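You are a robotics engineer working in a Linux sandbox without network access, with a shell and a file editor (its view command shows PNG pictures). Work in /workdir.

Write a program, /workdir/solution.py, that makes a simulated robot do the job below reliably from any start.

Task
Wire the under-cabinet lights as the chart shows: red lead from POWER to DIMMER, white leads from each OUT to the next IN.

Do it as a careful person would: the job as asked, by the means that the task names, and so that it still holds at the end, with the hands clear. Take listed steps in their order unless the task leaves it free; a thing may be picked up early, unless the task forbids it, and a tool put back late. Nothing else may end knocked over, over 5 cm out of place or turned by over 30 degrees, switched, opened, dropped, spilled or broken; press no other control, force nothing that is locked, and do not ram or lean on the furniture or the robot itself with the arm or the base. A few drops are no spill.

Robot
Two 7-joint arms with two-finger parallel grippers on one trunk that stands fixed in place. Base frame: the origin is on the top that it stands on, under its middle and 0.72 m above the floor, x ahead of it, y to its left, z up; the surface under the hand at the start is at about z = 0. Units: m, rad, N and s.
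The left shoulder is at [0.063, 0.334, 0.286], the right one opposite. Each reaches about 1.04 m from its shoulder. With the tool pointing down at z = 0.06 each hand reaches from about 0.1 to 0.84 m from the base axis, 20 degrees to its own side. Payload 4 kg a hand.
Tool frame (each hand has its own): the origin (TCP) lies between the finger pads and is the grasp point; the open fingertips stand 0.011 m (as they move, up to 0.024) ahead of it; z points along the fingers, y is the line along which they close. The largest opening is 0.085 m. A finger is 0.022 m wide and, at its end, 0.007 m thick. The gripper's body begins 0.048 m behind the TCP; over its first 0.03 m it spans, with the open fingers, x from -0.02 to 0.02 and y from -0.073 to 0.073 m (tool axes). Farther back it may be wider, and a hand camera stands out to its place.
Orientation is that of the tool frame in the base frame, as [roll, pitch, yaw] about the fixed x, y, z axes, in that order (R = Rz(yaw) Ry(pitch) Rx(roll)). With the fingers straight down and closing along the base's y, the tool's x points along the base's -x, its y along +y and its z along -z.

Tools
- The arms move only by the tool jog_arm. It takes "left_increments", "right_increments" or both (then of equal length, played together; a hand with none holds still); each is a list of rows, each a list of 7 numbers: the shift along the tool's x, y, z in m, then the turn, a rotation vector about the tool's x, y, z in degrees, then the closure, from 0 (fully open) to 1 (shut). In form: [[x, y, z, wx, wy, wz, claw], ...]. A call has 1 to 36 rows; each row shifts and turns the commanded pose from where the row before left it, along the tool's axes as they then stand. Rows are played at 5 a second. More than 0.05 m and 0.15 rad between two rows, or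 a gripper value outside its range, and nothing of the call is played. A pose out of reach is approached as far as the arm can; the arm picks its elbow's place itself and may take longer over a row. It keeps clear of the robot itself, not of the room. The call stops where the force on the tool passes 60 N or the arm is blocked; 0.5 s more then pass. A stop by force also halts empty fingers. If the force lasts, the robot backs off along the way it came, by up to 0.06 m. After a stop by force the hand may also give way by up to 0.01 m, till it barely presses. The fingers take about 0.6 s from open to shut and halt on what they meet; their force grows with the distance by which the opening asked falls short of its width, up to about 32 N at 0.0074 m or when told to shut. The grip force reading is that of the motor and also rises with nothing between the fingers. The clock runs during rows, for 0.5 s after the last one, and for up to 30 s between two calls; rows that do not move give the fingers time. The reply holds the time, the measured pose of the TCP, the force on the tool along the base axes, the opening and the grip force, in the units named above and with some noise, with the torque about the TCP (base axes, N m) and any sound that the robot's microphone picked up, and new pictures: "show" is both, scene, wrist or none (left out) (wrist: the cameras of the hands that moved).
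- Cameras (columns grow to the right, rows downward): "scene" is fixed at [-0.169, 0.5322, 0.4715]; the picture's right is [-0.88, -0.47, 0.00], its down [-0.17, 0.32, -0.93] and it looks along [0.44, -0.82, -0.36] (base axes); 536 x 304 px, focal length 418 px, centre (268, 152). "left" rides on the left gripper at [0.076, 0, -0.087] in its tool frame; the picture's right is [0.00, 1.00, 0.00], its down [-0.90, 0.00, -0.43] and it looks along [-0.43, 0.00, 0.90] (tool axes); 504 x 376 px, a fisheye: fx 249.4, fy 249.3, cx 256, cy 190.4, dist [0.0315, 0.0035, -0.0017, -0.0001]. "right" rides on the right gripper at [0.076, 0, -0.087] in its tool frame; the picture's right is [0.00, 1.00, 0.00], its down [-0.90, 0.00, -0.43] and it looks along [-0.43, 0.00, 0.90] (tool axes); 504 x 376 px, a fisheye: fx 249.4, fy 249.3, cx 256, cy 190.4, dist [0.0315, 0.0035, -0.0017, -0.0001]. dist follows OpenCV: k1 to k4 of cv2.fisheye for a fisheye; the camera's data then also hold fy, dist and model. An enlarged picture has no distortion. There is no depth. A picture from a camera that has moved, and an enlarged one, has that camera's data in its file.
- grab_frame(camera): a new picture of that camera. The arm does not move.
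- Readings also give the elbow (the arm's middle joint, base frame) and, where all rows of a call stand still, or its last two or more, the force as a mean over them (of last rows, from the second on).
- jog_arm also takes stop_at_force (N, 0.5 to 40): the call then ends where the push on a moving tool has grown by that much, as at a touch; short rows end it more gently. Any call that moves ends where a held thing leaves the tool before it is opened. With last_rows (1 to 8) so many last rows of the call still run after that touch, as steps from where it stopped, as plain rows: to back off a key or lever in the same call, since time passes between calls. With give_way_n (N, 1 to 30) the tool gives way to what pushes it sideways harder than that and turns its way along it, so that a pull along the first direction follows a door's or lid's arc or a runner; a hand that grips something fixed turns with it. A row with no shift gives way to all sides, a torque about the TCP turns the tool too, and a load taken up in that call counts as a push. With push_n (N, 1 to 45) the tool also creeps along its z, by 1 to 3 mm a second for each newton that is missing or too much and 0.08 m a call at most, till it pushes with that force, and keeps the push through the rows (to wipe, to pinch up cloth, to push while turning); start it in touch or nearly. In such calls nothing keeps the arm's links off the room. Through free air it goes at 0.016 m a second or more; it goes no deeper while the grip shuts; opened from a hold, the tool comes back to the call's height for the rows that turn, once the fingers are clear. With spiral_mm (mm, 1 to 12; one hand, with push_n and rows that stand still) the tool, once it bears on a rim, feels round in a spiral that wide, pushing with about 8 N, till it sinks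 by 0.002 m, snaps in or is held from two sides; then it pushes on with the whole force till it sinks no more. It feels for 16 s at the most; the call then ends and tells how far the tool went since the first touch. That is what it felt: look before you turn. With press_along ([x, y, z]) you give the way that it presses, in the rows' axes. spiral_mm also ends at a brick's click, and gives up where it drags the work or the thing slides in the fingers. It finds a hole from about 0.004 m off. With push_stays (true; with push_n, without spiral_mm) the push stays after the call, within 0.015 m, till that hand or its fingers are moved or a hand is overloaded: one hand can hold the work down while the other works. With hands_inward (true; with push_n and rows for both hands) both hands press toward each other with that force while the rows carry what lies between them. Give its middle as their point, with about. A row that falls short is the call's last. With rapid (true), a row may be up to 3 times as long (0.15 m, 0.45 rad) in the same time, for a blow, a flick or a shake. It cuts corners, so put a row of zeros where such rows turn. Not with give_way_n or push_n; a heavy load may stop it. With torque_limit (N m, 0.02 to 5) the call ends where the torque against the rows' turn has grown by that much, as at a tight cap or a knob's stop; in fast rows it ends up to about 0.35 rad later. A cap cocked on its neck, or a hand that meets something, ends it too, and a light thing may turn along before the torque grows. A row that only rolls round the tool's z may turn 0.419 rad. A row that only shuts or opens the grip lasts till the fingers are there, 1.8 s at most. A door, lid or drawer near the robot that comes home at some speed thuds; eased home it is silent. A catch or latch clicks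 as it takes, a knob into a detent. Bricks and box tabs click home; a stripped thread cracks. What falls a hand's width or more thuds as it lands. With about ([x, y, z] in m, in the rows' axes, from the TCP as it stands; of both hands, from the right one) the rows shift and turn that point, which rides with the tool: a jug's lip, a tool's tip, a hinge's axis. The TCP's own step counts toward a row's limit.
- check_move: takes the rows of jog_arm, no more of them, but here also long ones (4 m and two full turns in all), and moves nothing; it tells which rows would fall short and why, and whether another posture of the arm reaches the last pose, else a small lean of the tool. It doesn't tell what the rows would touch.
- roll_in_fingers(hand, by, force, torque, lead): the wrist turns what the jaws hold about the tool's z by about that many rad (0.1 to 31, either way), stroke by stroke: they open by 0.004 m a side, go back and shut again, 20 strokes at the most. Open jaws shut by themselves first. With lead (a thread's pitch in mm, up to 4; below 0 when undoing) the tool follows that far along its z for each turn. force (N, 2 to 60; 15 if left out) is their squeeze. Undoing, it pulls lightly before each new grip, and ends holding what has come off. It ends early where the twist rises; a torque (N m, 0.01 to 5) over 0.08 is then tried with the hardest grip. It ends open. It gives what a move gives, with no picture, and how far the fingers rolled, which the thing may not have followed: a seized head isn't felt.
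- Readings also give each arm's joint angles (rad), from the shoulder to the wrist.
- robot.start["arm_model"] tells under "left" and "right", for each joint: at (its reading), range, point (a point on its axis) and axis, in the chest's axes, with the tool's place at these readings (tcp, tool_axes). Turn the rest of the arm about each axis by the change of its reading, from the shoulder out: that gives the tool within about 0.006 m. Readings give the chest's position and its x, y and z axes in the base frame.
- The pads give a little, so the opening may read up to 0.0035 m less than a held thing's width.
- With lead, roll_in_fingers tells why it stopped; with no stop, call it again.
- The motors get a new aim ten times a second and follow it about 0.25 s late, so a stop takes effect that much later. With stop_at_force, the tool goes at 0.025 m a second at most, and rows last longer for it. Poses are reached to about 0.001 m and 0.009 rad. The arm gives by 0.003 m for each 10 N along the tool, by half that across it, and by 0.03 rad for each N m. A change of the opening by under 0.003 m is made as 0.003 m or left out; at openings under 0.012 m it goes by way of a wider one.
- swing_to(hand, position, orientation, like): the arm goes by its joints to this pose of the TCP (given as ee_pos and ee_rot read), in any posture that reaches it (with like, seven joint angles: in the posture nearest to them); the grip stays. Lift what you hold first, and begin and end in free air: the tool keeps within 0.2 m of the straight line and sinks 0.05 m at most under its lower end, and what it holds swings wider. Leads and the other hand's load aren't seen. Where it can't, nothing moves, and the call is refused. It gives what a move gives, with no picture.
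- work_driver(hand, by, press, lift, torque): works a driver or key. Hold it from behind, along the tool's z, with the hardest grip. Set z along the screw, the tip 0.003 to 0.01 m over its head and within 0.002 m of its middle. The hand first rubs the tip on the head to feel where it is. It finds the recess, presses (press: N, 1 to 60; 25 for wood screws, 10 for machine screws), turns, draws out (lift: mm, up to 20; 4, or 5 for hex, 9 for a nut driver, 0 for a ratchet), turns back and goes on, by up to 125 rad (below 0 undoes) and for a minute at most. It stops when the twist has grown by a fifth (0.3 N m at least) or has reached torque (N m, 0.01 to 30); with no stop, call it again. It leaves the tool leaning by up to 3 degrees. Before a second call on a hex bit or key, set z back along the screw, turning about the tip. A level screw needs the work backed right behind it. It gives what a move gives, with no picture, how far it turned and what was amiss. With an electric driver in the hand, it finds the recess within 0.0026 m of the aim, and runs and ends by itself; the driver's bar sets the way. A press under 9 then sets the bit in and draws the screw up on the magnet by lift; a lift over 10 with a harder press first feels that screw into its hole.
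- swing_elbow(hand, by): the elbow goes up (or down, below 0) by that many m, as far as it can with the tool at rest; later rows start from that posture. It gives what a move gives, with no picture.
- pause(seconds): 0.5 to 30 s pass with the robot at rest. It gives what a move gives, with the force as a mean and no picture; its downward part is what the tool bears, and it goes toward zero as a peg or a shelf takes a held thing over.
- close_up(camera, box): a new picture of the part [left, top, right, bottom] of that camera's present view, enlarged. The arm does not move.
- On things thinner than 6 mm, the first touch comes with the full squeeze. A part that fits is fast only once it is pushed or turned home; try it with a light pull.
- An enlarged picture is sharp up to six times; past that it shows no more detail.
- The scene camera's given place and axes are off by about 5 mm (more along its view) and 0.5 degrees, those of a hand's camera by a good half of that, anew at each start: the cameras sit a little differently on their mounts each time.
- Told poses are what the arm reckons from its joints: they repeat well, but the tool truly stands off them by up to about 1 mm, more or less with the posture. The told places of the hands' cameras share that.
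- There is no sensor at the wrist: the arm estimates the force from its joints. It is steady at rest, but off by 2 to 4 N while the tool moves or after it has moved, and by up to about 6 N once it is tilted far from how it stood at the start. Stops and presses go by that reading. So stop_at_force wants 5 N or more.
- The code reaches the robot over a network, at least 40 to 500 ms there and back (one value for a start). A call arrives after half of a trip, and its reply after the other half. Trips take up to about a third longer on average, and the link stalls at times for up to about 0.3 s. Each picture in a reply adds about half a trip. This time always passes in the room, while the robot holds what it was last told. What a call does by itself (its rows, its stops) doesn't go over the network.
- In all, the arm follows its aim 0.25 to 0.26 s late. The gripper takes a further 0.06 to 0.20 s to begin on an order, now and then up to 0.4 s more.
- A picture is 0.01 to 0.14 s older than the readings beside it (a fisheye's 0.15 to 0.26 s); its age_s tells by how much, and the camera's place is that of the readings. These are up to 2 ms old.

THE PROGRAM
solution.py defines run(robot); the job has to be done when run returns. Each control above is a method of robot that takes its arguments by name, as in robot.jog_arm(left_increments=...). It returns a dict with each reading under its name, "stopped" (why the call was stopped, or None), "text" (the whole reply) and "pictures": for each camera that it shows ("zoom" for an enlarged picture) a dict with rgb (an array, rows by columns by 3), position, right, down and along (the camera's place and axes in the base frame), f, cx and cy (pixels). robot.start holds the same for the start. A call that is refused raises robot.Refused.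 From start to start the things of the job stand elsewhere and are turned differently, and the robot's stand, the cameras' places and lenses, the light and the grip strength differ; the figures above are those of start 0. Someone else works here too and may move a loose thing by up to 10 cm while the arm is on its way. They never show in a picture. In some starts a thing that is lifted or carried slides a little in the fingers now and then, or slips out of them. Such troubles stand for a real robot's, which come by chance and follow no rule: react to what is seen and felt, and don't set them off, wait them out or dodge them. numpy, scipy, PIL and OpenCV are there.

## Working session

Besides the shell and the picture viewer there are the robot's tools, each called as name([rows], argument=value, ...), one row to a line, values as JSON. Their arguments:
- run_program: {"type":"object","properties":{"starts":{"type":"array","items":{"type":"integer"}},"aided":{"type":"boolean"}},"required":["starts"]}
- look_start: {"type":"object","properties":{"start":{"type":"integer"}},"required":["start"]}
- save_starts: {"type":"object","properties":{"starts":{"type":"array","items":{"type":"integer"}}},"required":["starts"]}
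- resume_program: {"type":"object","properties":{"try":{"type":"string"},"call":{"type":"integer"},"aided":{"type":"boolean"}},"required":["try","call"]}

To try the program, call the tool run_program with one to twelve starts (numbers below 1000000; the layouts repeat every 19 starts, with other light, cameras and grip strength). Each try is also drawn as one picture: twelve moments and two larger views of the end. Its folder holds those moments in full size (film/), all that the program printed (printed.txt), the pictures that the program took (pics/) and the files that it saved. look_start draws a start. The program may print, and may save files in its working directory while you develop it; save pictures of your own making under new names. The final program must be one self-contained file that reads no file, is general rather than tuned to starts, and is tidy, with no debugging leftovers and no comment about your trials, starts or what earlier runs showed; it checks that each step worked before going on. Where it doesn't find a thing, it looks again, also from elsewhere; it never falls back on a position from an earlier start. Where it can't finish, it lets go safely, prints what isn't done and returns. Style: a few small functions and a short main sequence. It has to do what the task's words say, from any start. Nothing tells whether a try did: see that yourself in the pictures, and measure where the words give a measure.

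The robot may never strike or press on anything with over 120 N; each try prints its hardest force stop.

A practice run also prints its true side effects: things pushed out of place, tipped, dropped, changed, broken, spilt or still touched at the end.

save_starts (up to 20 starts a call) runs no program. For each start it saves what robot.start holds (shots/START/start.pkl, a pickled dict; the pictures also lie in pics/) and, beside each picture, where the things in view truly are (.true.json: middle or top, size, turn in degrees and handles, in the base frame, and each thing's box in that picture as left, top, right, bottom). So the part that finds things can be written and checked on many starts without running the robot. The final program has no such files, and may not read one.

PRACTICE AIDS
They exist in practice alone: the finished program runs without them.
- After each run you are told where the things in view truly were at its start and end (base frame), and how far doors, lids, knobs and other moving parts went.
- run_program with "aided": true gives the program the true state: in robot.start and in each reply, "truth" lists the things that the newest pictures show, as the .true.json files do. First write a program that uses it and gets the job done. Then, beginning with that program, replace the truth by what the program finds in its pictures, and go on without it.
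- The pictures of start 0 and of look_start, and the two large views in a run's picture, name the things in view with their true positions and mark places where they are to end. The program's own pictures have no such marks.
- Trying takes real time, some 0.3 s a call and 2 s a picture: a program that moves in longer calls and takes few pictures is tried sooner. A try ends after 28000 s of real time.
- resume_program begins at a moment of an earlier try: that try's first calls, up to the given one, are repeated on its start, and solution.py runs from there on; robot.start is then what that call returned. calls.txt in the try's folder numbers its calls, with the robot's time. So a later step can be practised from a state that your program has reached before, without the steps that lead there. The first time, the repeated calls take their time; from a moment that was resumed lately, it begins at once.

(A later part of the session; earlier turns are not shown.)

```bash
cd /workdir && cat src/d_body.py src/e_plan.py
```

```text
# ---------------------------------------------------------------- the arms and the room that they need

SHOULDER = {"left": np.array([0.06, 0.33, 0.286]), "right": np.array([0.06, -0.33, 0.286])}
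SENSE = {"left": np.array([-1, 1, 1, 1, 1, 1, 1]), "right": np.array([1, 1, -1, 1, -1, 1, -1])}
TRUNK_FOOT = (0, 0, 0), (0, 0, 0.035), 0.05
BRACKET = (-0.12, -0.032, 0.085), (0.062, 0.032, 0.11)
UPPER_ARM, FOREARM, HAND = 0.421, 0.314, 0.3095
LOWEST = np.array([-2.9, -1.0, -2.9, 0.35, -2.9, -1.98, -2.9])
HIGHEST = np.array([2.9, 1.9, 2.9, 2.505, 2.9, 1.98, 2.9])
EFFORT = np.array([1, 1, 0.7, 1, 0.5, 0.6, 0.3])
PARKED = np.array([0, 0, 0, 0.5, 0, -0.4, 0])
SWIVELS = np.array([0, 0.2, -0.2, 0.45, -0.45, 0.75, -0.75])
ABOUT_FACE = np.diag([-1.0, -1, 1])


def euler(axes, angles):
    return Rotation.from_euler(axes, angles).as_matrix()


def forward(hand, postures):
    """Elbow, wrist and tool pose for each row of joint angles."""
    angles = np.atleast_2d(postures) * SENSE[hand]
    upper = euler("ZYZ", angles[:, :3])
    lower = upper @ euler("Y", angles[:, 3:4])
    elbow = SHOULDER[hand] + UPPER_ARM * upper[:, :, 2]
    wrist = elbow + FOREARM * lower[:, :, 2]
    tool = np.tile(np.eye(4), (len(angles), 1, 1))
    tool[:, :3, :3] = lower @ euler("ZYZ", angles[:, 4:]) @ ABOUT_FACE
    tool[:, :3, 3] = wrist + HAND * tool[:, :3, 2]
    return elbow, wrist, tool


def ball_joint(turn, flipped):
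    """The z-y-z angles of rotations, with the middle angle below zero where flipped."""
    sign = np.where(flipped, -1, 1)
    return np.stack([np.arctan2(sign * turn[..., 1, 2], sign * turn[..., 0, 2]),
                     sign * np.arccos(np.clip(turn[..., 2, 2], -1, 1)),
                     np.arctan2(sign * turn[..., 2, 1], -sign * turn[..., 2, 0])], axis=-1)


def backward(hand, tools):
    """Joint angles for tool poses, with one more axis: each swivel of the elbow, with either flip of the wrist."""
    tools = np.asarray(tools)[..., None, :, :]
    reach = tools[..., :3, 3] - HAND * tools[..., :3, 2] - SHOULDER[hand]
    span, along = length(reach)[..., None], unit(reach)
    side = unit(np.cross((0, 0, 1), along))
    axis = np.cos(SWIVELS)[:, None] * side + np.sin(SWIVELS)[:, None] * np.cross(along, side)
    rise = np.arccos(np.clip((UPPER_ARM ** 2 + span ** 2 - FOREARM ** 2) / (2 * UPPER_ARM * span), -1, 1))
    first = np.cos(rise) * along + np.sin(rise) * np.cross(along, axis)
    second = unit(reach - UPPER_ARM * first)
    upper, lower = (np.stack([np.cross(axis, link), axis, link], axis=-1) for link in (first, second))
    shoulder = ball_joint(upper, upper[..., 2, 0] > 0)
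    bend = np.arccos(np.clip((first * second).sum(-1, keepdims=True), -1, 1))
    turn = lower.swapaxes(-1, -2) @ tools[..., :3, :3] @ ABOUT_FACE
    flips = [np.concatenate([shoulder, bend, ball_joint(turn, flip)], axis=-1) for flip in (False, True)]
    return np.concatenate(flips, axis=-2) * SENSE[hand]


def hand_balls(width):
    """Balls (x, y, z, radius) in the tool frame that cover the hand, with more to spare away from the tips."""
    tip, pad = finger_tip(width), width / 2
    half = [(x, pad + 0.0035, tip - z, 0.0035) for x in (-0.0078, 0.0078) for z in (0.0032, 0.009, 0.015)]
    half += [(x, pad + 0.0065, tip - z, 0.0065) for x in (-0.005, 0.005) for z in (0.022, 0.03, 0.038)]
    half += [(x, pad + y, tip - z, 0.012) for x in (-0.008, 0.008) for y, z in ((0.011, 0.052), (0.027, 0.066))]
    half += [(0, 0.046 + 0.1 * width, -0.067, 0.022), (0, 0.018, -0.066, 0.026), (0.064, 0.024, -0.152, 0.032)]
    middle = [(0, 0, -0.105, 0.048), (0, 0, -0.15, 0.052), (0, 0, -0.2, 0.054), (0, 0, -0.25, 0.056),
              (-0.04, 0, -0.098, 0.028), (-0.04, 0, -0.12, 0.028), (0.085, 0, -0.098, 0.03), (0.055, 0, -0.112, 0.022)]
    return np.vstack([half, np.multiply(half, (1, -1, 1, 1)), middle])


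def guarded_points(width):
    """The points of the hand that the robot's own guard keeps away from the arms' columns and the trunk's foot."""
    tip, pad = finger_tip(width), width / 2
    half = [(x, *rest) for x in (-0.008, 0.008)
            for rest in ((pad + 0.0046, tip - 0.004), (pad + 0.026, tip - 0.05), (0.056 + 0.12 * width, -0.066))]
    half += [(-0.048, 0.013, -0.086), (-0.048, 0.013, -0.1)]
    return np.vstack([half, np.multiply(half, (1, -1, 1))])


def box_distance(points, low, high):
    outside = np.abs(points - np.add(low, high) / 2) - np.subtract(high, low) / 2
    return length(np.maximum(outside, 0))


def rod_distance(points, a, b, radius):
    offset, span = points - a, np.subtract(b, a)
    share = np.clip(np.einsum("...i,...i", offset, span) / length(span) ** 2, 0, 1)
    return length(offset - share[..., None] * span) - radius


def hull_distance(points):
    """To the hulls of the arms' columns and of the trunk's foot, which are rounded toward the bench."""
    column = rod_distance(np.abs(points - (0.0643, 0, 0)), (0, 0.3326, 0.052), (0, 0.3326, 0.3), 0.0515)
    return np.minimum(column, length(points - TRUNK_FOOT[1]) - 0.0475)


def behind_robot(eye, points):
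    """Whether the trunk's foot, its bracket or an arm's column stands between an eye above them and the points."""
    low, high = (points + (eye - points) * np.clip((z - points[:, 2:]) / (eye[2] - points[:, 2:]), 0, 1) for z in (0.035, 0.1))
    columns = [rod_distance(top[:2], points[:, :2], eye[:2], 0.046) for top in SHOULDER.values()]
    foot = (np.minimum(length(low[:, :2]), length(points[:, :2])) < 0.05) & (points[:, 2] < 0.035)
    return foot | (np.min(columns, axis=0) < 0) | (box_distance(high, *BRACKET) == 0)


class Room:
    """What a hand and its arm have to keep clear of, and what that leaves them at each socket."""

    def __init__(self, rail, postures):
        self.rail, self.postures = rail, postures
        self.chart = None
        self.plugged = set()
        self.working = None
        self.puts, self.lays = {}, {}

    def fixture_distance(self, points):
        """To the rail with its modules, the chart and the wall."""
        local = apply(inverse(self.rail), points)
        gap = BENCH[1][1] - local[..., 1]
        low = local[..., 2] < 0.16
        if low.any():
            gap[low] = np.min([gap[low]] + [box_distance(local[low], *box) for box in RAIL_BOXES], axis=0)
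        if self.chart is None:
            return np.minimum(gap, box_distance(local, (-0.3, 0.17, 0), (0.6, BENCH[1][1], CHART_HEIGHT)))
        x, y, z = np.moveaxis(apply(inverse(self.chart), points), -1, 0)
        front = (CHART_LEAN * z - CHART_HEIGHT * y) / np.hypot(CHART_LEAN, CHART_HEIGHT)
        return np.minimum(gap, np.max([front, np.abs(x) - CHART_WIDTH / 2, y - CHART_DEPTH, z - CHART_HEIGHT], axis=0))

    def robot_distance(self, points, hand):
        """To the trunk, both arms' columns, and the other arm."""
        other = HANDS[hand == "left"]
        elbow, wrist, tool = (part[0] for part in forward(other, self.postures[other]))
        rods = [TRUNK_FOOT, ((-0.01, 0, 0.1), (-0.18, 0, 0.85), 0.028), ((-0.17, 0, 0.86), (-0.09, 0, 0.84), 0.075),
                (SHOULDER[other], elbow, 0.075), (elbow, wrist, 0.07), (wrist, tool[:3, 3], 0.11)]
        for top in SHOULDER.values():
            rods += [(top * (1, 1, 0), top, 0.046), (top, top + (0, 0, 0.01), 0.068)]
        return np.min([rod_distance(points, *rod) for rod in rods]
                      + [box_distance(points, *BRACKET)], axis=0)

    def distance(self, points, hand):
        return np.minimum(self.fixture_distance(points), self.robot_distance(points, hand))

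    def clearance(self, hand, postures, width, floor):
        """The least free space round arm and hand in each posture, all but the fingers kept above the height floor."""
        shape, postures = np.shape(postures)[:-1], np.reshape(postures, (-1, 7))
        result = np.full(len(postures), -1.0)
        within = np.all((postures > LOWEST) & (postures < HIGHEST), axis=1)
        if within.any():
            elbow, wrist, tool = forward(hand, postures[within])
            balls = hand_balls(width)
            points, guarded = (local @ tool[:, :3, :3].swapaxes(1, 2) + tool[:, None, :3, 3]
                               for local in (balls[:, :3], guarded_points(width)))
            guard = hull_distance(guarded) - 0.011
            own = rod_distance(points, SHOULDER[hand], elbow[:, None], 0.055)
            steps = np.linspace(0, 1, 6)[:, None]
            links = np.concatenate([elbow[:, None] + 0.5 * steps * (SHOULDER[hand] - elbow)[:, None],
                                    wrist[:, None] + steps * (elbow - wrist)[:, None]], axis=1)
            around = np.minimum(self.distance(points, hand), own) - balls[:, 3]
            above = np.where(balls[:, 3] > 0.007, points[..., 2] - balls[:, 3] - floor, 1)
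            result[within] = np.hstack([around, above, guard, self.distance(links, hand) - 0.068]).min(1)
        return result.reshape(shape)


# ---------------------------------------------------------------- planning

GRIPS = [(side, np.radians(lean)) for side in (1, -1) for lean in (0, 5, 12, 20, 28, 38, -15)]
APPROACHES = [(np.radians(roll), gap) for gap in (0.004, 0.0006) for roll in (0, 15, -15, 28, -28, 40, -40, 48, -48)]
LAYS = np.radians(np.arange(-80, 81, 16))
HOLD, AJAR, OPEN = 0.013, 0.022, 0.032
CARRY_HEIGHT, LAY_LENGTH = 0.35, 0.21


def grip_pose(side, lean):
    """The tool in the plug's frame: camera on the pin's side (1) or the lead's (-1), hand leaning over the pin.

    The fingertips end just above the table, and far enough back to leave the socket's module untouched.
    """
    setback = max(0.0015, 0.011 / np.cos(lean) + 0.012 * np.tan(lean) + 0.003 - PLUG_FRONT)
    height = 0.0012 - PLUG_HALF + 0.011 * abs(np.sin(lean))
    tips = pose((height * np.tan(lean) - setback, 0, height), (0, lean, 0))
    return tips @ np.diag([side, -side, -1.0, 1]) @ pose((0, 0, -finger_tip(HOLD)))


GRIP_POSES = np.array([grip_pose(*grip) for grip in GRIPS])
GRIP_COSTS = np.array([1.5 * lean ** 2 + 0.2 * (side < 0) for side, lean in GRIPS])
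APPROACH_COSTS = np.array([1.5 * roll ** 2 + 1.5 * (gap < 0.003) for roll, gap in APPROACHES])


def shifted(t, by):
    """A pose moved along the base's axes."""
    return pose(by) @ t


def strain(postures):
    """How awkward postures are: twisted, stretched, or near the end of a joint's range."""
    excess = np.maximum(np.abs(postures) - (2.5, 1.4, 2.0, 2.45, 2.0, 1.8, 2.4), 0)
    return (excess @ (2, 1, 1, 4, 1, 2, 2) + 2 * np.maximum(0.8 - postures[..., 3], 0)
            + 0.1 * np.abs(postures[..., [2, 4]]).sum(-1))


def rate_ways(room, hand, ways, width, floor):
    """For ways (..., step, 4, 4) of the tool: the postures (..., branch, step, 7) and each branch's cost."""
    postures = backward(hand, ways).swapaxes(-2, -3)
    gap = room.clearance(hand, postures, width, floor).min(-1)
    smooth = np.abs(np.diff(postures, axis=-2)).max((-1, -2), initial=0) < 1.0
    cost = strain(postures).max(-1) + 0.6 * np.abs(np.tile(SWIVELS, 2)) + 60 * np.maximum(0.008 - gap, 0)
    return postures, np.where((gap > 0) & smooth, cost, np.inf)


def pick_way(plug, grip):
    """The tool before the plug, nearer, round it, and lifted with it toward its lead."""
    tool = plug @ grip
    lifted = shifted(tool, (0, 0, 0.06) - 0.025 * plug[:3, 0])
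    return np.array([tool @ pose((0, 0, -0.07)), tool @ pose((0, 0, -0.03)), tool, lifted])


def socket_ways(rail, socket):
    """For each approach, the plug over the module, above its place, with a gap before the socket, and home."""
    ways = []
    for roll, gap in APPROACHES:
        home = seat(rail, socket, roll)
        before = home @ pose((-PIN - gap, 0, 0))
        ways.append([shifted(home @ pose((0.012, 0, 0)), (0, 0, 0.06)), shifted(before, (0, 0, 0.02)), before, home])
    return np.array(ways)


def rate_picks(room, hand, plug):
    """Postures and costs by grip and branch for taking a plug."""
    postures, cost = rate_ways(room, hand, np.array([pick_way(plug, grip) for grip in GRIP_POSES]), OPEN, 0.012)
    return postures, cost + GRIP_COSTS[:, None] + 0.4 * (hand != room.working)


def rate_puts(room, hand, socket):
    """Postures and costs by grip, approach and branch for putting a plug into a socket.

    The hand stays above the plugs in the other sockets, unless there is no such way.
    """
    ways = socket_ways(room.rail, socket) @ GRIP_POSES[:, None, None]
    postures, cost = rate_ways(room, hand, ways, HOLD, 0.033)
    if np.isinf(cost.min()):
        cost = rate_ways(room, hand, ways, HOLD, 0.021)[1] + 4
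    return postures, cost + APPROACH_COSTS[:, None]


def lead_turn(room, first, second, plug):
    """The turn of a lead's loose plug that takes it to its socket without a twist in the lead."""
    sense = np.sign(SOCKETS[second] - SOCKETS[first])
    return sense * (np.pi - 1.2) - wrap(heading(plug) - heading(room.rail) + np.pi / 2 - sense * 1.2)


def tether(room, socket, hand, grip):
    """A rule for tool poses while the held plug's lead is in a socket: how much of the lead is to spare."""
    anchor = anchor_of(room.rail, socket)

    def slack(tools):
        tails = (tools @ inverse(grip) @ (PLUG_TAIL, 0, 0, 1))[..., :3]
        line = np.linspace(anchor, tails, 8)[2:]
        return np.minimum(CABLE - 0.02 - length(tails - anchor), room.robot_distance(line, hand).min(0) + 0.03)

    return slack


@dataclass
class Plan:
    """How one plug gets into one socket; grip and approach are indices, pick, put and lay hold postures.

    The plan for a lead's first plug has a lay, that for its second plug a tether.
    """
    cost: float
    hand: str
    plug: np.ndarray
    grip: int
    pick: np.ndarray
    socket: str
    approach: int
    put: np.ndarray
    lay: np.ndarray = None
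    tether: callable = None
    snapped: bool = False


def second_plans(room, plugs, first, second):
    """Plans for one of the (cost, plug) pairs that may be the loose end of the lead in the socket first."""
    plans = []
    for hand, (extra, plug) in itertools.product(HANDS, plugs):
        picks, pick_cost = rate_picks(room, hand, plug)
        postures, put_cost = room.puts[hand, second]
        for g, grip in enumerate(GRIP_POSES):
            cost = pick_cost[g][:, None, None] + put_cost[g]
            if np.isinf(cost.min()):
                continue
            a, r, b = np.nonzero(cost < cost.min() + 1.5)
            starts, ends, slack = picks[g, a, -1], postures[g, r, b, 0], tether(room, first, hand, grip)
            tools = forward(hand, np.linspace(starts, ends, 10).reshape(-1, 7))[2].reshape(10, -1, 4, 4)
            turn = wrap(np.diff(heading(tools @ inverse(grip)), axis=0)).sum(0)
            twisted = np.abs(turn - lead_turn(room, first, second, plug)) > np.pi
            total = extra + cost[a, r, b] + 4.0 * twisted + 0.3 * length((ends - starts) * EFFORT)
            for kind in set(twisted):
                k = np.where(twisted == kind, total, np.inf).argmin()
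                detour = 10 * max(-slack(tools[:, k]).min(), 0)
                plans.append(Plan(total[k] + detour, hand, plug, g, picks[g, a[k]], second, r[k], ends[k], tether=slack))
    return plans


def laid_plug(room, socket, angle):
    """Where the trailing plug comes to lie when its lead is laid out from a socket at this angle to straight out."""
    return room.rail @ flat_pose(SOCKETS[socket], -0.03, PLUG_HALF, angle - np.pi / 2) @ pose((LAY_LENGTH, 0, 0))


def rate_lays(room, first, second):
    """For each angle of laying, the cost of the lead's bow touching the robot and of fetching the trailing plug."""
    costs = np.full(len(LAYS), np.inf)
    for k, angle in enumerate(LAYS):
        plug = laid_plug(room, first, angle)
        starts = apply(plug, (-LAY_LENGTH + 0.02, 0, 0)), apply(room.rail, (SOCKETS[first], -0.105, 0.01))
        straight, bowed = room.robot_distance(np.linspace(starts, apply(plug, (0.03, 0, 0)), 12), "left").T
        if straight.min() > 0.003 and straight[-2] > 0.04:
            best = min((plan.cost for plan in second_plans(room, [(0, plug)], first, second)), default=np.inf)
            costs[k] = (1.3 * best + 20 * max(0.1 - straight[-2], 0) + 0.3 * angle ** 2
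                        + 25 * np.maximum(0.01 - bowed, 0).sum())
    return costs


def lay_costs(room, socket, plugged):
    """For each angle of laying, its own cost and that of the trailing plug landing near a finished lead's loop."""
    places = apply(inverse(room.rail), [laid_plug(room, socket, angle)[:3, 3] for angle in LAYS])
    loops = [((SOCKETS[a] - 0.01, -0.14, 0), (SOCKETS[b] + 0.01, 0, 0.05)) for _, a, b in WIRING if {a, b} <= plugged]
    return room.lays[socket] + sum(40 * np.clip(0.06 - box_distance(places, *loop), 0, 0.08) for loop in loops)


def lay_way(room, socket, angle, hover):
    """The held plug on its way down, so that the trailing plug lands at its place and tips away from the socket."""
    out = (laid_plug(room, socket, angle)[:3, 3] + 0.04 * room.rail[:3, 1] - hover[:3, 3]) * (1, 1, 0)
    steps = ((1, CARRY_HEIGHT), (0.95, 0.26), (0.5, 0.185), (0, hover[2, 3]))
    return np.array([shifted(hover, share * out + (0, 0, z - hover[2, 3])) for share, z in steps])


def first_plans(room, plugs, sockets):
    """Plans for taking one of the (cost, plug) pairs of loose leads to one of two sockets."""
    plans = []
    for hand in HANDS:
        rated = [rate_picks(room, hand, plug) for _, plug in plugs]
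        picks = np.array([postures for postures, _ in rated])
        pick_cost = np.array([cost + extra for (_, cost), (extra, _) in zip(rated, plugs)])
        for socket in sockets:
            put_cost, lay_cost = room.puts[hand, socket][1], lay_costs(room, socket, room.plugged)
            rough, hovers = pick_cost.min((0, 2))[:, None] + put_cost.min(2), socket_ways(room.rail, socket)[:, 0]
            for g, r in zip(*np.unravel_index(np.argsort(rough, axis=None)[:16], rough.shape)):
                if np.isfinite(rough[g, r] + lay_cost.min()):
                    ways = np.array([lay_way(room, socket, angle, hovers[r]) for angle in LAYS]) @ GRIP_POSES[g]
                    postures, way_cost = rate_ways(room, hand, ways, HOLD, 0.04)
                    cost = 0.3 * way_cost + lay_cost[:, None] + put_cost[g, r]
                    d, b = np.unravel_index(cost.argmin(), cost.shape)
                    p, a = np.unravel_index(pick_cost[:, g].argmin(), pick_cost[:, g].shape)
                    plans.append(Plan(cost[d, b] + pick_cost[p, g, a], hand, plugs[p][1], g, picks[p, g, a],
                                      socket, r, postures[d, b, -1], postures[d, b, :-1]))
    return [plan for plan in plans if np.isfinite(plan.cost)]


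def lead_cost(room, sockets, plugged):
    """The least cost of putting a lead between two sockets; infinite where no hand can do it."""
    return min(room.puts[hand, socket][1].min() + lay_costs(room, socket, plugged).min()
               for hand in HANDS for socket in sockets)


def wiring_order(room):
    """The red lead first, then the white ones: the awkward ones early, and with the most room for laying each."""
    def cost(order):
        return sum(min(lead_cost(room, lead[1:], set().union(*order[:k])), 1e3) * (1 + 0.2 * k)
                   for k, lead in enumerate(order))
    return min(([WIRING[0], *whites] for whites in itertools.permutations(WIRING[1:])), key=cost)


PINCH_TILTS = (0, 0.35, -0.35, 0.6, -0.6, 0.85, -0.85)
PINCHES = np.array([(x, y, skew, side, depth) for x in PINCH_TILTS for y in PINCH_TILTS if np.hypot(x, y) < 1
                    for skew in (0, 0.3, -0.3, 0.6, -0.6) for side in (0, np.pi) for depth in (0.014, 0.008, 0.004)])
PINCH_POSES = np.array([pose(turn=(0, 0, skew + side)) @ pose(turn=(x, y, 0)) @ np.diag([1.0, -1, -1, 1])
                        for x, y, skew, side, _ in PINCHES])


def drag_plan(room, hand, point, along, target, turn):
    """The cost, first posture and tool poses of the best way to pinch a cable at a point and take it to a target.

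    The fingers turn about their length on the way, and their lowest corner ends at the target's height.
    """
    tools = flat_pose(*point, np.arctan2(along[1], along[0])) @ PINCH_POSES
    corner, down = np.abs(tools[:, 2, :2]) @ (0.011, 0.018), -tools[:, 2, 2]
    depth = np.minimum(PINCHES[:, 4], (point[2] - 0.001 - corner) / down)
    tools[:, :3, 3] += (depth - finger_tip(0))[:, None] * tools[:, :3, 2]
    extra = np.where(depth > 0, length(PINCHES[:, :3]) ** 2 + 0.01 / (np.abs(depth) + 0.002), np.inf)
    shares, across = (0, 0.25, 0.75, 1), (target - point)[:2]
    ways = tools[:, None] @ [pose((0, 0, -0.06)), *(pose(turn=(0, 0, -share * turn)) for share in shares)]
    ways[:, 1:, :2, 3] += np.outer(shares, across)
    rise, lift = target[2] + corner + depth * down - point[2], np.clip(0.05 - point[2], 0.005, 0.3 * length(across))
    ways[:, 2:, 2, 3] += np.maximum(rise[:, None], (lift, lift, -1))
    keep = np.argsort(extra + rate_ways(room, hand, ways[:, 1:2], AJAR, 0.033)[1].min(1))[:80]
    postures, cost = rate_ways(room, hand, ways[keep], AJAR, 0.033)
    cost += extra[keep, None] + 0.4 * (hand != room.working)
    best = np.unravel_index(cost.argmin(), cost.shape)
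    return cost[best], postures[best][0], ways[keep[best[0]]]


def advance(allowed, start, goal):
    """The last allowed posture on the straight line from start to goal."""
    line = np.linspace(start, goal, int(np.abs(goal - start).max() / 0.04) + 2)
    blocked = np.flatnonzero(~allowed(line[1:]))
    return line[blocked[0]] if len(blocked) else goal


def grow(allowed, tree, target):
    """Extend the nearest of a tree's paths toward a target; returns the new path."""
    path = tree[np.argmin(length((np.array([path[-1] for path in tree]) - target) * EFFORT))]
    end = advance(allowed, path[-1], target)
    if np.abs(end - path[-1]).max() > 0.02:
        tree.append(path + [end])
    return path + [end]


def shorten(allowed, path, rng):
    """The path with its detours and needless stops cut out."""
    for _ in range(60 if len(path) > 2 else 0):
        i, j = np.sort(rng.integers(len(path) - 1, size=2))
        a, b = (path[k] + rng.random() * (path[k + 1] - path[k]) for k in (i, j))
        if i < j and advance(allowed, a, b) is b:
            path = path[:i + 1] + [a, b] + path[j + 1:]
    stops, here = [], 0
    while here < len(path) - 1:
        here = next(k for k in range(len(path) - 1, here, -1)
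                    if k == here + 1 or advance(allowed, path[here], path[k]) is path[k])
        stops.append(path[here])
    return stops


def route(allowed, start, goal, rng):
    """Stops that lead from start to goal through allowed postures, by two random trees that meet; or None."""
    if advance(allowed, start, goal) is goal:
        return [goal]
    trees = [[start]], [[goal]]
    for k in range(500):
        own, other = trees[k % 2], trees[1 - k % 2]
        base = own[rng.integers(len(own))][-1]
        targets = base + rng.uniform(0, 0.6) * (other[0][0] - base)
        targets = targets + rng.normal(size=(24, 7)) * rng.uniform(0.1, 0.6) * (1, 1, 0.5, 1, 0.5, 1, 2)
        out = grow(allowed, own, targets[np.argmax(allowed(targets))])
        back = grow(allowed, other, out[-1])
        if back[-1] is out[-1]:
            return shorten(allowed, (out + back[-2::-1])[::1 - 2 * (k % 2)], rng)
    return None
```

```bash
cd /workdir && cat src/f_robot.py
```

```text
# ---------------------------------------------------------------- the robot


class Setback(Exception):
    """A step did not work; the job goes on from a new look."""


class Refusal(Setback):
    """The robot refused a call, and nothing moved."""


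class Worker:
    """The robot, its latest readings, and what it has learnt of its cameras and the room."""

    def __init__(self, robot):
        self.robot, self.state = robot, robot.start
        self.opening = {hand: 0.085 for hand in HANDS}
        self.lens = {hand: View(robot.start["pictures"][hand], self.tool(hand), 0.085, np.eye(4)) for hand in HANDS}
        self.mount = {hand: np.eye(4) for hand in HANDS}
        self.sightings, self.heard = [], ""
        self.rng = np.random.default_rng(0)
        self.room = None
        self.stray, self.tried, self.missed, self.plans = None, [], [], {}

    def call(self, name, **arguments):
        try:
            reply = getattr(self.robot, name)(**arguments)
        except self.robot.Refused as refusal:
            raise Refusal(f"{name} was refused: {refusal}") from None
        self.state = {**self.state, **reply}
        self.heard += "".join(line for line in reply["text"].splitlines() if line.startswith("heard"))
        return reply

    def tool(self, hand):
        out = pose(self.state[hand + "_ee_pos"])
        out[:3, :3] = euler("xyz", self.state[hand + "_ee_rot"])
        return out

    def joints(self, hand):
        return np.array(self.state[hand + "_joint angles"])

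    def width(self, hand):
        return self.state[hand + "_width"]

    def tries_near(self, point):
        return sum(length(point - spot) < 0.02 for spot in self.tried)

    def rows(self, hand, rows, **options):
        """Play rows of (shift, turn) at the present opening; returns why they were stopped, or None."""
        claw = float(np.clip(1 - self.opening[hand] / 0.085, 0, 1))
        rows = [[*map(float, row[:3]), *map(float, np.degrees(row[3:])), claw] for row in rows]
        return self.call("jog_arm", **{hand + "_increments": rows}, **options)["stopped"]

    def jog(self, hand, tools, step=0.02, **options):
        """Go straight through tool poses; returns why the move was stopped, or None."""
        rows, here = [], self.tool(hand)
        for there in tools:
            change = unpose(inverse(here) @ there)
            count = int(max(length(change[:3]) / step, length(change[3:]) / 0.1)) + 1
            stations = [pose(*np.split(change * k / count, 2)) for k in range(count + 1)]
            rows += [unpose(inverse(a) @ b) for a, b in zip(stations, stations[1:])]
            here = there
        for first in range(0, len(rows), 36):
            stopped = self.rows(hand, rows[first:first + 36], **options)
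            if stopped:
                return stopped
        return None

    def reach(self, hand, tools):
        """Go straight through tool poses in free air."""
        stopped = self.jog(hand, tools)
        if stopped or length(self.tool(hand)[:3, 3] - tools[-1][:3, 3]) > 0.005:
            raise Setback(f"the {hand} hand did not get to its place: {stopped}")

    def spare(self, hand, tools, floor=0.012):
        """The free space round the arm at each of these tool poses, in the postures nearest to the present one."""
        postures = backward(hand, tools)
        nearest = length((postures - self.joints(hand)) * EFFORT).argmin(-1)
        postures = np.take_along_axis(postures, nearest[..., None, None], -2)[..., 0, :]
        return self.room.clearance(hand, postures, self.width(hand), floor)

    def step_aside(self, hand, tools):
        """Go toward the first of these nearby tool poses that leaves room."""
        self.jog(hand, [tools[np.argmax(np.minimum(self.spare(hand, np.array(tools)), 0.005))]])

    def force(self, hand):
        return np.array(self.state[hand + "_wrist_force"])

    def creep(self, hand, tool):
        """Go slowly to a tool pose; returns False if something firm is in the way."""
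        before = self.force(hand)
        for _ in range(3):
            if not self.jog(hand, [tool], 0.005, stop_at_force=10):
                return True
            if length(self.force(hand) - before) > 6:
                break
        return length(self.tool(hand)[:3, 3] - tool[:3, 3]) < 0.0015

    def fingers(self, hand, opening):
        self.opening[hand] = opening
        self.rows(hand, np.zeros((2, 6)))

    def holds(self, hand):
        return self.opening[hand] == 0 and self.width(hand) > 0.001

    def swing(self, hand, posture, piece=0.7):
        """Go to a posture straight in the joints, in pieces short enough to keep to that line."""
        start = self.joints(hand)
        count = int(np.max(np.abs(posture - start) * EFFORT) / piece) + 1
        for like in np.linspace(start, posture, count + 1)[1:]:
            tool = forward(hand, like)[2][0]
            angles = Rotation.from_matrix(tool[:3, :3]).as_euler("xyz")
            try:
                stopped = self.call("swing_to", hand=hand, position=tool[:3, 3].tolist(), orientation=angles.tolist(),
                                    like=like.tolist())["stopped"]
            except Refusal:
                if piece < 0.2:
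                    raise
                self.swing(hand, posture, 0.45 * piece)
                return
            if stopped or length(self.tool(hand)[:3, 3] - tool[:3, 3]) > 0.02:
                raise Setback(f"the {hand} arm did not get through: {stopped}")

    def find_route(self, hand, start, goal, width, rule=None):
        """A way through free air on which rule(tool poses) holds; only near its ends may it pass close to things."""
        ends = np.clip([start, goal], LOWEST + 0.001, HIGHEST - 0.001)

        def margin(postures):
            tools = forward(hand, postures)[2]
            tips = tools[:, 2, 3] + 0.025 * tools[:, 2, 2]
            gap = np.minimum(self.room.clearance(hand, postures, width, 0.04), tips - 0.045)
            return gap if rule is None else np.minimum(gap, rule(tools))

        at_ends = margin(ends) - 0.003

        def allowed(postures):
            needed = np.min(at_ends + 0.04 * length((postures[:, None] - ends) * EFFORT), axis=1)
            return margin(postures) > np.minimum(needed, 0.012)

        return route(allowed, *ends, self.rng)

    def move(self, hand, goals, rule=None):
        """Go to the first of these postures to which there is a way, with the other arm parked."""
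        if self.room.working not in (None, hand):
            self.park()
        self.room.working = hand
        for goal in goals:
            stops = self.find_route(hand, self.joints(hand), goal, self.width(hand), rule)
            if stops:
                for posture in stops:
                    self.swing(hand, posture)
                return
        raise Setback(f"no free way for the {hand} arm")

    def park(self):
        """Raise the working arm, if there is one, out of the way."""
        hand = self.room.working
        if hand:
            self.move(hand, [np.r_[PARKED[:6], 0.5 * self.joints(hand)[6]]])
            self.room.postures[hand], self.room.working = self.joints(hand), None

    def ranked(self, hand, tools, extra=0.0):
        """(cost, posture) of the best few ways to stand at one of these tool poses in free air."""
        postures, cost = rate_ways(self.room, hand, np.asarray(tools)[:, None], self.width(hand), 0.05)
        postures = postures[:, :, 0]
        cost = cost + np.reshape(extra, (-1, 1)) + 0.3 * length((postures - self.joints(hand)) * EFFORT)
        best = zip(*np.unravel_index(np.argsort(cost, axis=None)[:4], cost.shape))
        return [(cost[k], postures[k]) for k in best if np.isfinite(cost[k])]

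    def picture(self, hand):
        self.call("pause", seconds=0.5)
        picture = self.call("grab_frame", camera=hand)["pictures"][hand]
        return View(picture, self.tool(hand), self.width(hand), self.mount[hand])

    def enlarged(self, hand, point, radius, table):
        """An enlarged picture of the ball round a point."""
        lens = self.lens[hand]
        as_at_start = apply(lens.tool @ inverse(self.tool(hand) @ self.mount[hand]), point)
        half = np.clip(radius / length(as_at_start - lens.eye) * lens.focal[0], 42, 180)
        middle = np.clip(lens.project(as_at_start), half, np.subtract(lens.rgb.shape[1::-1], half))
        box = [int(edge) for edge in (*(middle - half), *(middle + half))]
        picture = self.call("close_up", camera=hand, box=box)["pictures"]["zoom"]
        return View(picture, self.tool(hand), self.width(hand), self.mount[hand], table)

    def look(self, point, distance, hands=HANDS, facings=(), weight=1.0, slant=(0, 0)):
        """A picture of a point from above, or slanted about the rail's x and y; facings are the wanted yaws."""
        yaws, tilts = (part.ravel() for part in np.meshgrid(np.arange(16) * np.pi / 8, (-0.5, -0.25, 0, 0.25)))
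        frame = flat_pose(*point, heading(self.room.rail)) @ pose(turn=(*slant, 0))
        cameras = np.array([frame @ pose(turn=(0, 0, yaw)) @ pose(turn=(np.pi + tilt, 0, 0))
                            @ pose((0, 0, -distance), (-0.2, 0, 0)) for yaw, tilt in zip(yaws, tilts)])
        sight = np.linspace(point, cameras[:, :3, 3], 12)[2:]
        askew = weight * np.min([np.abs(wrap(yaws - facing)) for facing in facings], axis=0) if facings else 0
        choices = []
        for hand in hands:
            tools = cameras @ inverse(self.lens[hand].camera) @ self.lens[hand].tool
            hidden = self.room.distance(sight, hand).min(0) < 0.015
            extra = askew + 3 * hidden + (10 if any(slant) else 2) * tilts ** 2
            choices += [(cost + 1.5 * (self.room.working not in (None, hand)), hand, posture)
                        for cost, posture in self.ranked(hand, tools, extra)]
        if not choices:
            raise Setback("no hand can get a look there")
        choices.sort(key=lambda choice: choice[0])
        hand = choices[0][1]
        self.move(hand, [posture for _, who, posture in choices if who == hand])
        return self.picture(hand)

    def calibrate(self, hand):
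        """Fit the rail's pose and the seat of the hand's camera to pictures of the modules from three sides."""
        spots = apply(self.room.rail, [(u, 0.04, 0.038) for u in (0.1, 0.2, 0.3)])
        spot = spots[np.argmin(np.abs(length(spots - SHOULDER[hand]) - 0.5))]
        facings = [0, np.pi / 2, np.pi, -np.pi / 2]
        while sum(who == hand for who, *_ in self.sightings) < 3:
            if not facings:
                raise Setback("the modules' outlines are not clear in the pictures")
            view = self.look(spot, 0.26, [hand], facings, 3.0)
            facings.remove(min(facings, key=lambda f: abs(wrap(heading(view.camera) - heading(self.room.rail) - f))))
            found, information, matched = fit_outline([view], "white", MODULE_PARTS, self.room.rail,
                                                      (0.02, 0.02, 0.01, 0.03, 0.03, 0.03),
                                                      (0.012, 0.006, 0.003, 0.002), 0.005)
            if matched > 0.55:
                self.sightings.append((hand, view.tool, inverse(view.shift) @ found, information))
                self.room.rail, self.mount = adjust(self.room.rail, self.sightings)


def adjust(rail, sightings):
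    """The rail's pose and the cameras' mounts that best explain all sightings of the rail."""
    def unpack(x):
        return rail @ flat_pose(*x[:4]), {hand: pose(*x[4 + 6 * k:10 + 6 * k].reshape(2, 3)) for k, hand in enumerate(HANDS)}

    def misses(x):
        place, mounts = unpack(x)
        out = [[place[2, 3] / 0.0005], x[4:] / np.tile(np.repeat([0.003, 0.005], 3), 2)]
        for hand, tool, seen, information in sightings:
            spread = np.linalg.inv(information + np.eye(6)) + np.diag(np.repeat([0.0005, 0.0015], 3) ** 2)
            miss = unpose(inverse(place) @ tool @ mounts[hand] @ inverse(tool) @ seen)
            out.append(np.linalg.solve(np.linalg.cholesky(spread), miss))
        return np.concatenate(out)

    return unpack(least_squares(misses, np.zeros(16), loss="soft_l1", f_scale=2, x_scale=0.003).x)
```

```bash
cd /workdir && sed -n 1,300p src/g_job.py
```

```text
# ---------------------------------------------------------------- finding things

STRIDE = 0.006
PLACES = [(0.135, 0.18), (0.135, -0.1), (-0.1, 0.18), (0.38, 0.18), (-0.15, -0.15), (0.42, -0.15)]


def survey(worker):
    """Find the rail, looking round with both hands from above their start."""
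    for hand in HANDS:
        tool = worker.tool(hand)
        worker.jog(hand, [shifted(tool, (0, 0, max(0.38 - tool[2, 3], 0)))], 0.03)
    views, starts = [], {hand: worker.joints(hand) for hand in HANDS}
    for k, (nod, turn) in enumerate(((0, 0), (0.4, 0), (0.2, 0.8), (0.2, 1.6), (0, 2.4))):
        for hand in HANDS:
            if k:
                posture = starts[hand] + (0, 0, 0, 0, 0, nod, -np.sign(starts[hand][6]) * turn)
                worker.swing(hand, np.clip(posture, LOWEST, HIGHEST))
            views.append(worker.picture(hand))
        rail = find_rail(views) if k else None
        if rail is not None:
            worker.room = Room(rail, {hand: worker.joints(hand) for hand in HANDS})
            return
    raise Setback("the rail with the lights is not to be seen")


def in_sight(room, view, point):
    """Whether a point is on the open bench, with nothing known between it and the camera."""
    sight = point + np.arange(0, 0.25, 0.008)[:, None] * unit(view.eye - point)
    seated = [rod_distance(sight, *apply(seat(room.rail, socket), [(PLUG_FRONT, 0, 0), (PLUG_TAIL, 0, 0)]), 0.008)
              for socket in room.plugged]
    on_bench = box_distance(apply(inverse(room.rail), point)[:2], *BENCH) == 0
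    return on_bench and np.min([room.distance(sight, room.working), *seated]) > 0.003


def loose_plugs(room, view, colour, middle, reach):
    return [(score, plug) for score, plug in spot_plugs(view, colour, room, middle, reach)
            if score > 0.62 and in_sight(room, view, plug[:3, 3])]


def look_over(worker, colour, place):
    """Look down on a place of the bench: find the chart if it shows, and return the loose plugs of a colour."""
    room = worker.room
    view = worker.look(apply(room.rail, (*place, 0)), 0.46 if place == PLACES[0] else 0.38, facings=(0, np.pi), weight=2.0)
    score, chart = find_chart([view], room.rail)
    if score > 0.7:
        room.chart = chart
    return loose_plugs(room, view, colour, apply(room.rail, (0.135, 0.08, 0)), (0.64, 0.42))


def may_trail(room, socket, plug):
    """Whether a loose plug may belong to the lead that was laid out from a socket: before the rail, and in reach."""
    in_reach = length(apply(plug, (PLUG_TAIL, 0, 0)) - anchor_of(room.rail, socket)) < CABLE + 0.02
    return in_reach and (inverse(room.rail) @ plug)[1, 3] < 0


def look_for_tail(worker, colour, socket, attempt):
    """(score, pose) of what may be the loose plug of the lead that is in a socket."""
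    room = worker.room
    anchor = anchor_of(room.rail, socket)
    out = -0.15 * room.rail[:3, 1] if worker.stray is None else worker.stray - anchor
    middle = (anchor + (0.9, 0.9, 0.5)[attempt % 3] * out) * (1, 1, 0)
    view = worker.look(middle, 0.3, facings=[attempt * np.pi / 2] if attempt else ())
    plugs = [(score, plug, length((plug[:3, 3] - anchor - out)[:2]))
             for score, plug in loose_plugs(room, view, colour, anchor, (0.3, 0.3))]
    return [(score - 2 * off, plug) for score, plug, off in plugs if off < 0.025 or may_trail(room, socket, plug)]


def measure_plug(worker, hand, colour, expected):
    """The exact pose of the plug that should lie under the hand, from two enlarged pictures side by side."""
    wide = worker.picture(hand)
    spots = [plug for _, plug in spot_plugs(wide, colour, worker.room, expected[:3, 3], (0.07, 0.07))
             if length((plug - expected)[:2, 3]) < 0.025 and abs(heading(inverse(expected) @ plug)) < 0.6]
    if not spots:
        raise Setback("the plug is no longer where it was seen")
    views = [worker.enlarged(hand, spots[0][:3, 3], 0.035, wide.table)]
    worker.step_aside(hand, [wide.tool @ pose((0, y, z)) for z in (0, -0.02) for y in (0.045, -0.045, 0.03, -0.03)])
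    worker.call("pause", seconds=0.5)
    views.append(worker.enlarged(hand, spots[0][:3, 3], 0.035, wide.table))
    worker.reach(hand, [wide.tool])
    plug = fit_plug(views, colour, spots[0])
    if plug is None:
        raise Setback("what lies there is not a plug")
    return plug


def is_seated(view, colour, home):
    """Whether the view shows a plug that is home, rather than one that stands out of its socket or none."""
    inside, outside = (max(fit_outline([view], colour, PLUG_PARTS, home @ pose((-gap, 0, 0), (roll, 0, 0)),
                                       (0.001, 0.001, 0.0003, 0.2, 0.01, 0.03), (0.003, 0.002, 0.001), 0.0012)[2]
                           for roll in (0, 0.4, 0.8, -0.4)) for gap in (0, 0.007))
    return inside > max(0.38, outside - 0.12)


def doubtful_seats(worker, colour, sockets):
    """Those of the sockets that show no plug that is home, neither at a first look nor from another side."""
    room, facings = worker.room, ()
    for _ in range(2):
        homes = {socket: seat(room.rail, socket) for socket in sockets}
        wide = worker.look(np.mean([home[:3, 3] for home in homes.values()], axis=0), 0.22, facings=facings)
        sockets = [socket for socket, home in homes.items()
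                   if not is_seated(worker.enlarged(room.working, home[:3, 3], 0.035, wide.table), colour, home)]
        if not sockets:
            break
        facings = [heading(wide.camera) - heading(room.rail) + turn for turn in (1.6, -1.6)]
    return sockets


def cable_image(room, view, colour):
    """An image that is 0 on thin lines of a colour, about 0.5 on modules, plugs and patches of it, and 1 elsewhere."""
    level = np.log(cv2.GaussianBlur(view.edges[colour], None, 0.9) + 25)
    line = np.tanh(cv2.morphologyEx(level, cv2.MORPH_TOPHAT, cv2.getStructuringElement(cv2.MORPH_ELLIPSE, (11, 11))) / 0.25)
    solids = [apply(seat(room.rail, socket), PLUG_PARTS[0][0] * 1.3) for socket in room.plugged]
    solids += [apply(room.rail, corners(*box)) for box in MODULES if colour == "white"]
    for solid in solids:
        hull = cv2.convexHull(np.round(view.project(solid)).astype(np.int32))
        cv2.polylines(cv2.fillConvexPoly(line, hull, 0), [hull], True, 0, 5)
    return (1 - np.sqrt(view.tint[colour]) * (0.5 + 0.5 * line)).astype(np.float32)


def cable_misfit(room, views, colour):
    """A measure for points in space: 0 where all views show a cable, 0.5 where none can tell, 1 where none shows one."""
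    images = [cable_image(room, view, colour) for view in views]

    def misfit(points):
        return np.mean([np.where(view.shows(points) & ~behind_robot(view.eye, points),
                                 view.sample(image, points[None])[0], 0.5) for view, image in zip(views, images)], axis=0)

    return misfit


def overlap(points, lines):
    """From 0 to 1, how far each point runs into its line, as far as that can be told from above."""
    apart = length((lines - points[..., None, :]) * (1, 1, 0.35)).min(-1, initial=1)
    return np.clip(2 - apart / 0.003, 0, 1)


def feel_along(room, misfit, socket):
    """A beam search in space along the cable of the plug in a socket; yields lines and their costs at each stride."""
    rng = np.random.default_rng(0)
    lines, ahead, costs = anchor_of(room.rail, socket)[None, None], -room.rail[None, :3, 1], np.zeros(1)
    for _ in range(round(CABLE / STRIDE)):
        parent = np.repeat(np.arange(len(lines)), 20000 // len(lines))
        turned = unit(ahead[parent] + rng.normal(size=(len(parent), 3)) * rng.uniform(0.1, 0.5, (len(parent), 1)))
        points = lines[parent, -1] + STRIDE * turned
        inside = (room.fixture_distance(points) <= 0) | (hull_distance(points) < -0.004) | (points[:, 2] < 0.001)
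        bend = length(turned - ahead[parent]) ** 2
        total = costs[parent] + misfit(points) + 0.3 * bend * (1 + bend) + 2 * inside + overlap(points, lines[parent, :-1])
        order = np.argsort(total)
        cells = np.round(points[order] / 0.003) @ (1, 2e3, 4e6)
        best = order[np.sort(np.unique(cells, return_index=True)[1])[:700]]
        lines, ahead, costs = np.hstack([lines[parent[best]], points[best, None]]), turned[best], total[best]
        yield lines, costs


def follow_cable(room, misfit, sockets):
    """Points along the cable of a lead that is in one socket, or in two, where the searches from both have to meet."""
    beams = [list(feel_along(room, misfit, socket)) for socket in sockets]
    if len(beams) == 1:
        return beams[0][-1][0][0]
    joined = []
    for (out, out_costs), (back, back_costs) in zip(beams[0], beams[1][::-1]):
        apart = cdist(out[:, -1], back[:, -2]) + cdist(out[:, -2], back[:, -1])
        total = out_costs[:, None] + back_costs + 200 * apart
        i, j = np.unravel_index(total.argmin(), total.shape)
        twice = overlap(out[i, :-2], back[j, :-2]).sum()
        joined.append((total[i, j] + twice, np.vstack([out[i, :-1], back[j, -2::-1]])))
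    return min(joined, key=lambda line: line[0])[1]


def trace_lead(worker, colour, sockets):
    """Look from four places at a lead that is in one or two sockets; returns points along it, and the doubt of each."""
    room = worker.room
    out, distance = (0.05, 0.24) if len(sockets) > 1 else (0.09, 0.33)
    middle = apply(room.rail, (np.mean([SOCKETS[socket] for socket in sockets]), -out, SOCKET_HEIGHT))
    views = [worker.look(middle, distance, facings=(np.pi, np.pi / 2, -np.pi / 2), slant=slant)
             for slant in ((0, 0), (-0.32, 0.38), (-0.64, 0), (-0.32, -0.38))]
    misfit = cable_misfit(room, views, colour)
    line = follow_cable(room, misfit, sockets)
    return line, ndimage.uniform_filter1d(misfit(line), 5)


# ---------------------------------------------------------------- handling a plug


def best_plan(worker, planner, plugs):
    """The cheapest plan for one of the (score, pose) pairs; what has failed before counts against a plan."""
    rated = [(6 * (1 - score) + 0.7 * worker.tries_near(plug[:3, 3]), plug) for score, plug in plugs]
    plans = planner(rated) if rated else []
    plans.sort(key=lambda plan: plan.cost + 0.5 * worker.missed.count((plan.hand, plan.grip, plan.socket)))
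    for plan in plans[:10]:
        if plan.tether is None or worker.find_route(plan.hand, plan.pick[-1], plan.put, HOLD, plan.tether):
            return plan
    raise Setback("no plug is to be seen that a hand can take to its socket")


def line_up(worker, planner, plugs, colour):
    """Bring a hand over a plug, and plan anew until the plug lies as the plan has it."""
    for _ in range(3):
        plan = best_plan(worker, planner, plugs)
        worker.calibrate(plan.hand)
        worker.move(plan.hand, plan.pick[:1])
        if worker.opening[plan.hand] != OPEN:
            worker.fingers(plan.hand, OPEN)
        worker.tried.append(plan.plug[:3, 3])
        planned, plan.plug = plan.plug, measure_plug(worker, plan.hand, colour, plan.plug)
        change = unpose(inverse(planned) @ plan.plug)
        room_to_grip = worker.spare(plan.hand, pick_way(plan.plug, GRIP_POSES[plan.grip]), 0.008).min()
        if length(change[:3]) < 0.015 and length(change[3:]) < 0.3 and room_to_grip > 0:
            return plan
        plugs = [(1, plan.plug)]
    raise Setback("the plug does not lie so that it can be taken")


def take(worker, plan):
    """Grip the plan's plug and lift it clear of the bench; returns the tool's pose in the plug's frame."""
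    hand = plan.hand
    _, near, around, lifted = pick_way(plan.plug, GRIP_POSES[plan.grip])
    worker.reach(hand, [near, around @ pose((0, 0, -0.016))])
    if not worker.creep(hand, around):
        raise Setback("the fingers do not get round the plug")
    worker.fingers(hand, 0)
    grip = inverse(plan.plug) @ worker.tool(hand)
    grip[1, 3] = 0
    check_hold(worker, hand)
    worker.jog(hand, [lifted])
    return grip


def holds_plug(worker, hand):
    return 0.0105 < worker.width(hand) < 0.015


def check_hold(worker, hand):
    if not holds_plug(worker, hand):
        raise Setback(f"the fingers are {worker.width(hand)} m apart, so they hold no plug")


def carry_lead(worker, plan):
    """Lift a whole lead by its plug, carry it hanging, and lay it out before the socket."""
    hand, room, grip = plan.hand, worker.room, GRIP_POSES[plan.grip]

    def hanging(tools):
        plugs = tools @ inverse(grip)
        lead = (plugs @ (-0.07, 0, 0, 1))[:, None, :3] - np.linspace((0, 0, 0.05), (0, 0, 0.24), 5)
        return np.minimum(plugs[:, 2, 3] - CARRY_HEIGHT + 0.04, room.distance(lead, hand).min(1) - 0.015)

    level, tilts = flat_pose(0, 0, 0, heading(plan.plug)), np.linspace(-0.6, 0.6, 5)
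    tops = np.array([pose(apply(plan.plug, (-back, 0, 0)) * (1, 1, 0) + (0, 0, CARRY_HEIGHT), (x, y, 0)) @ level @ grip
                     for back in (0.03, 0.1) for x in tilts for y in tilts])
    worker.move(hand, [posture for _, posture in worker.ranked(hand, tops, 30 * np.maximum(-hanging(tops), 0))])
    check_hold(worker, hand)
    worker.move(hand, plan.lay[:1], hanging)
    check_hold(worker, hand)
    worker.stray = (worker.tool(hand) @ inverse(grip))[:3, 3] - 0.04 * room.rail[:3, 1]
    for posture in (*plan.lay[1:], plan.put):
        worker.swing(hand, posture)


ON_RIM = 0.0075  # a plug that sticks farther than this from home has missed the hole


def press(worker, plan, grip, home):
    """Push the held plug on step by step until it has snapped in or sticks; returns whether its pin is in the hole.

    The arm gives under the push, so each step also turns back what the plug has tilted, and the last ones ease off.
    """
    def nudge(change, count):
        return worker.rows(plan.hand, [unpose(inverse(grip) @ pose(*np.split(change / count, 2)) @ grip)] * count)

    start, asked, moved = worker.tool(plan.hand) @ inverse(grip), np.zeros(6), np.zeros(6)
    for k in range(16):
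        last = "snap" in worker.heard
        count = 1 if last else 2 if k else 6
        change = np.r_[0.0015 * count, 0, 0, -moved[3:]]
        stopped = nudge(change, count)
        plug = worker.tool(plan.hand) @ inverse(grip)
        asked, moved, short = asked + change, unpose(inverse(start) @ plug), -(inverse(home) @ plug)[0, 3]
        push = -home[:3, 0] @ worker.force(plan.hand)
        if stopped or last or short < -0.003 or push > (13 if short > ON_RIM else 38):
            break
    if not stopped:
        nudge(np.r_[moved[0], np.zeros(5)] - asked, 4)
    plan.snapped |= "snap" in worker.heard
    return plan.snapped or short < ON_RIM


def come_before(worker, hand, grip, above, before):
    """Lower the held plug before its socket; returns the grip, corrected if the pin came down on the module."""
    for _ in range(3):
        worker.reach(hand, [above @ grip])
        if worker.creep(hand, before @ grip):
            worker.jog(hand, [before @ grip])
            return grip
        grip = pose((-0.0015, 0, 0)) @ grip
    raise Setback("something is in the way before the socket")


def plug_in(worker, plan, grip):
```

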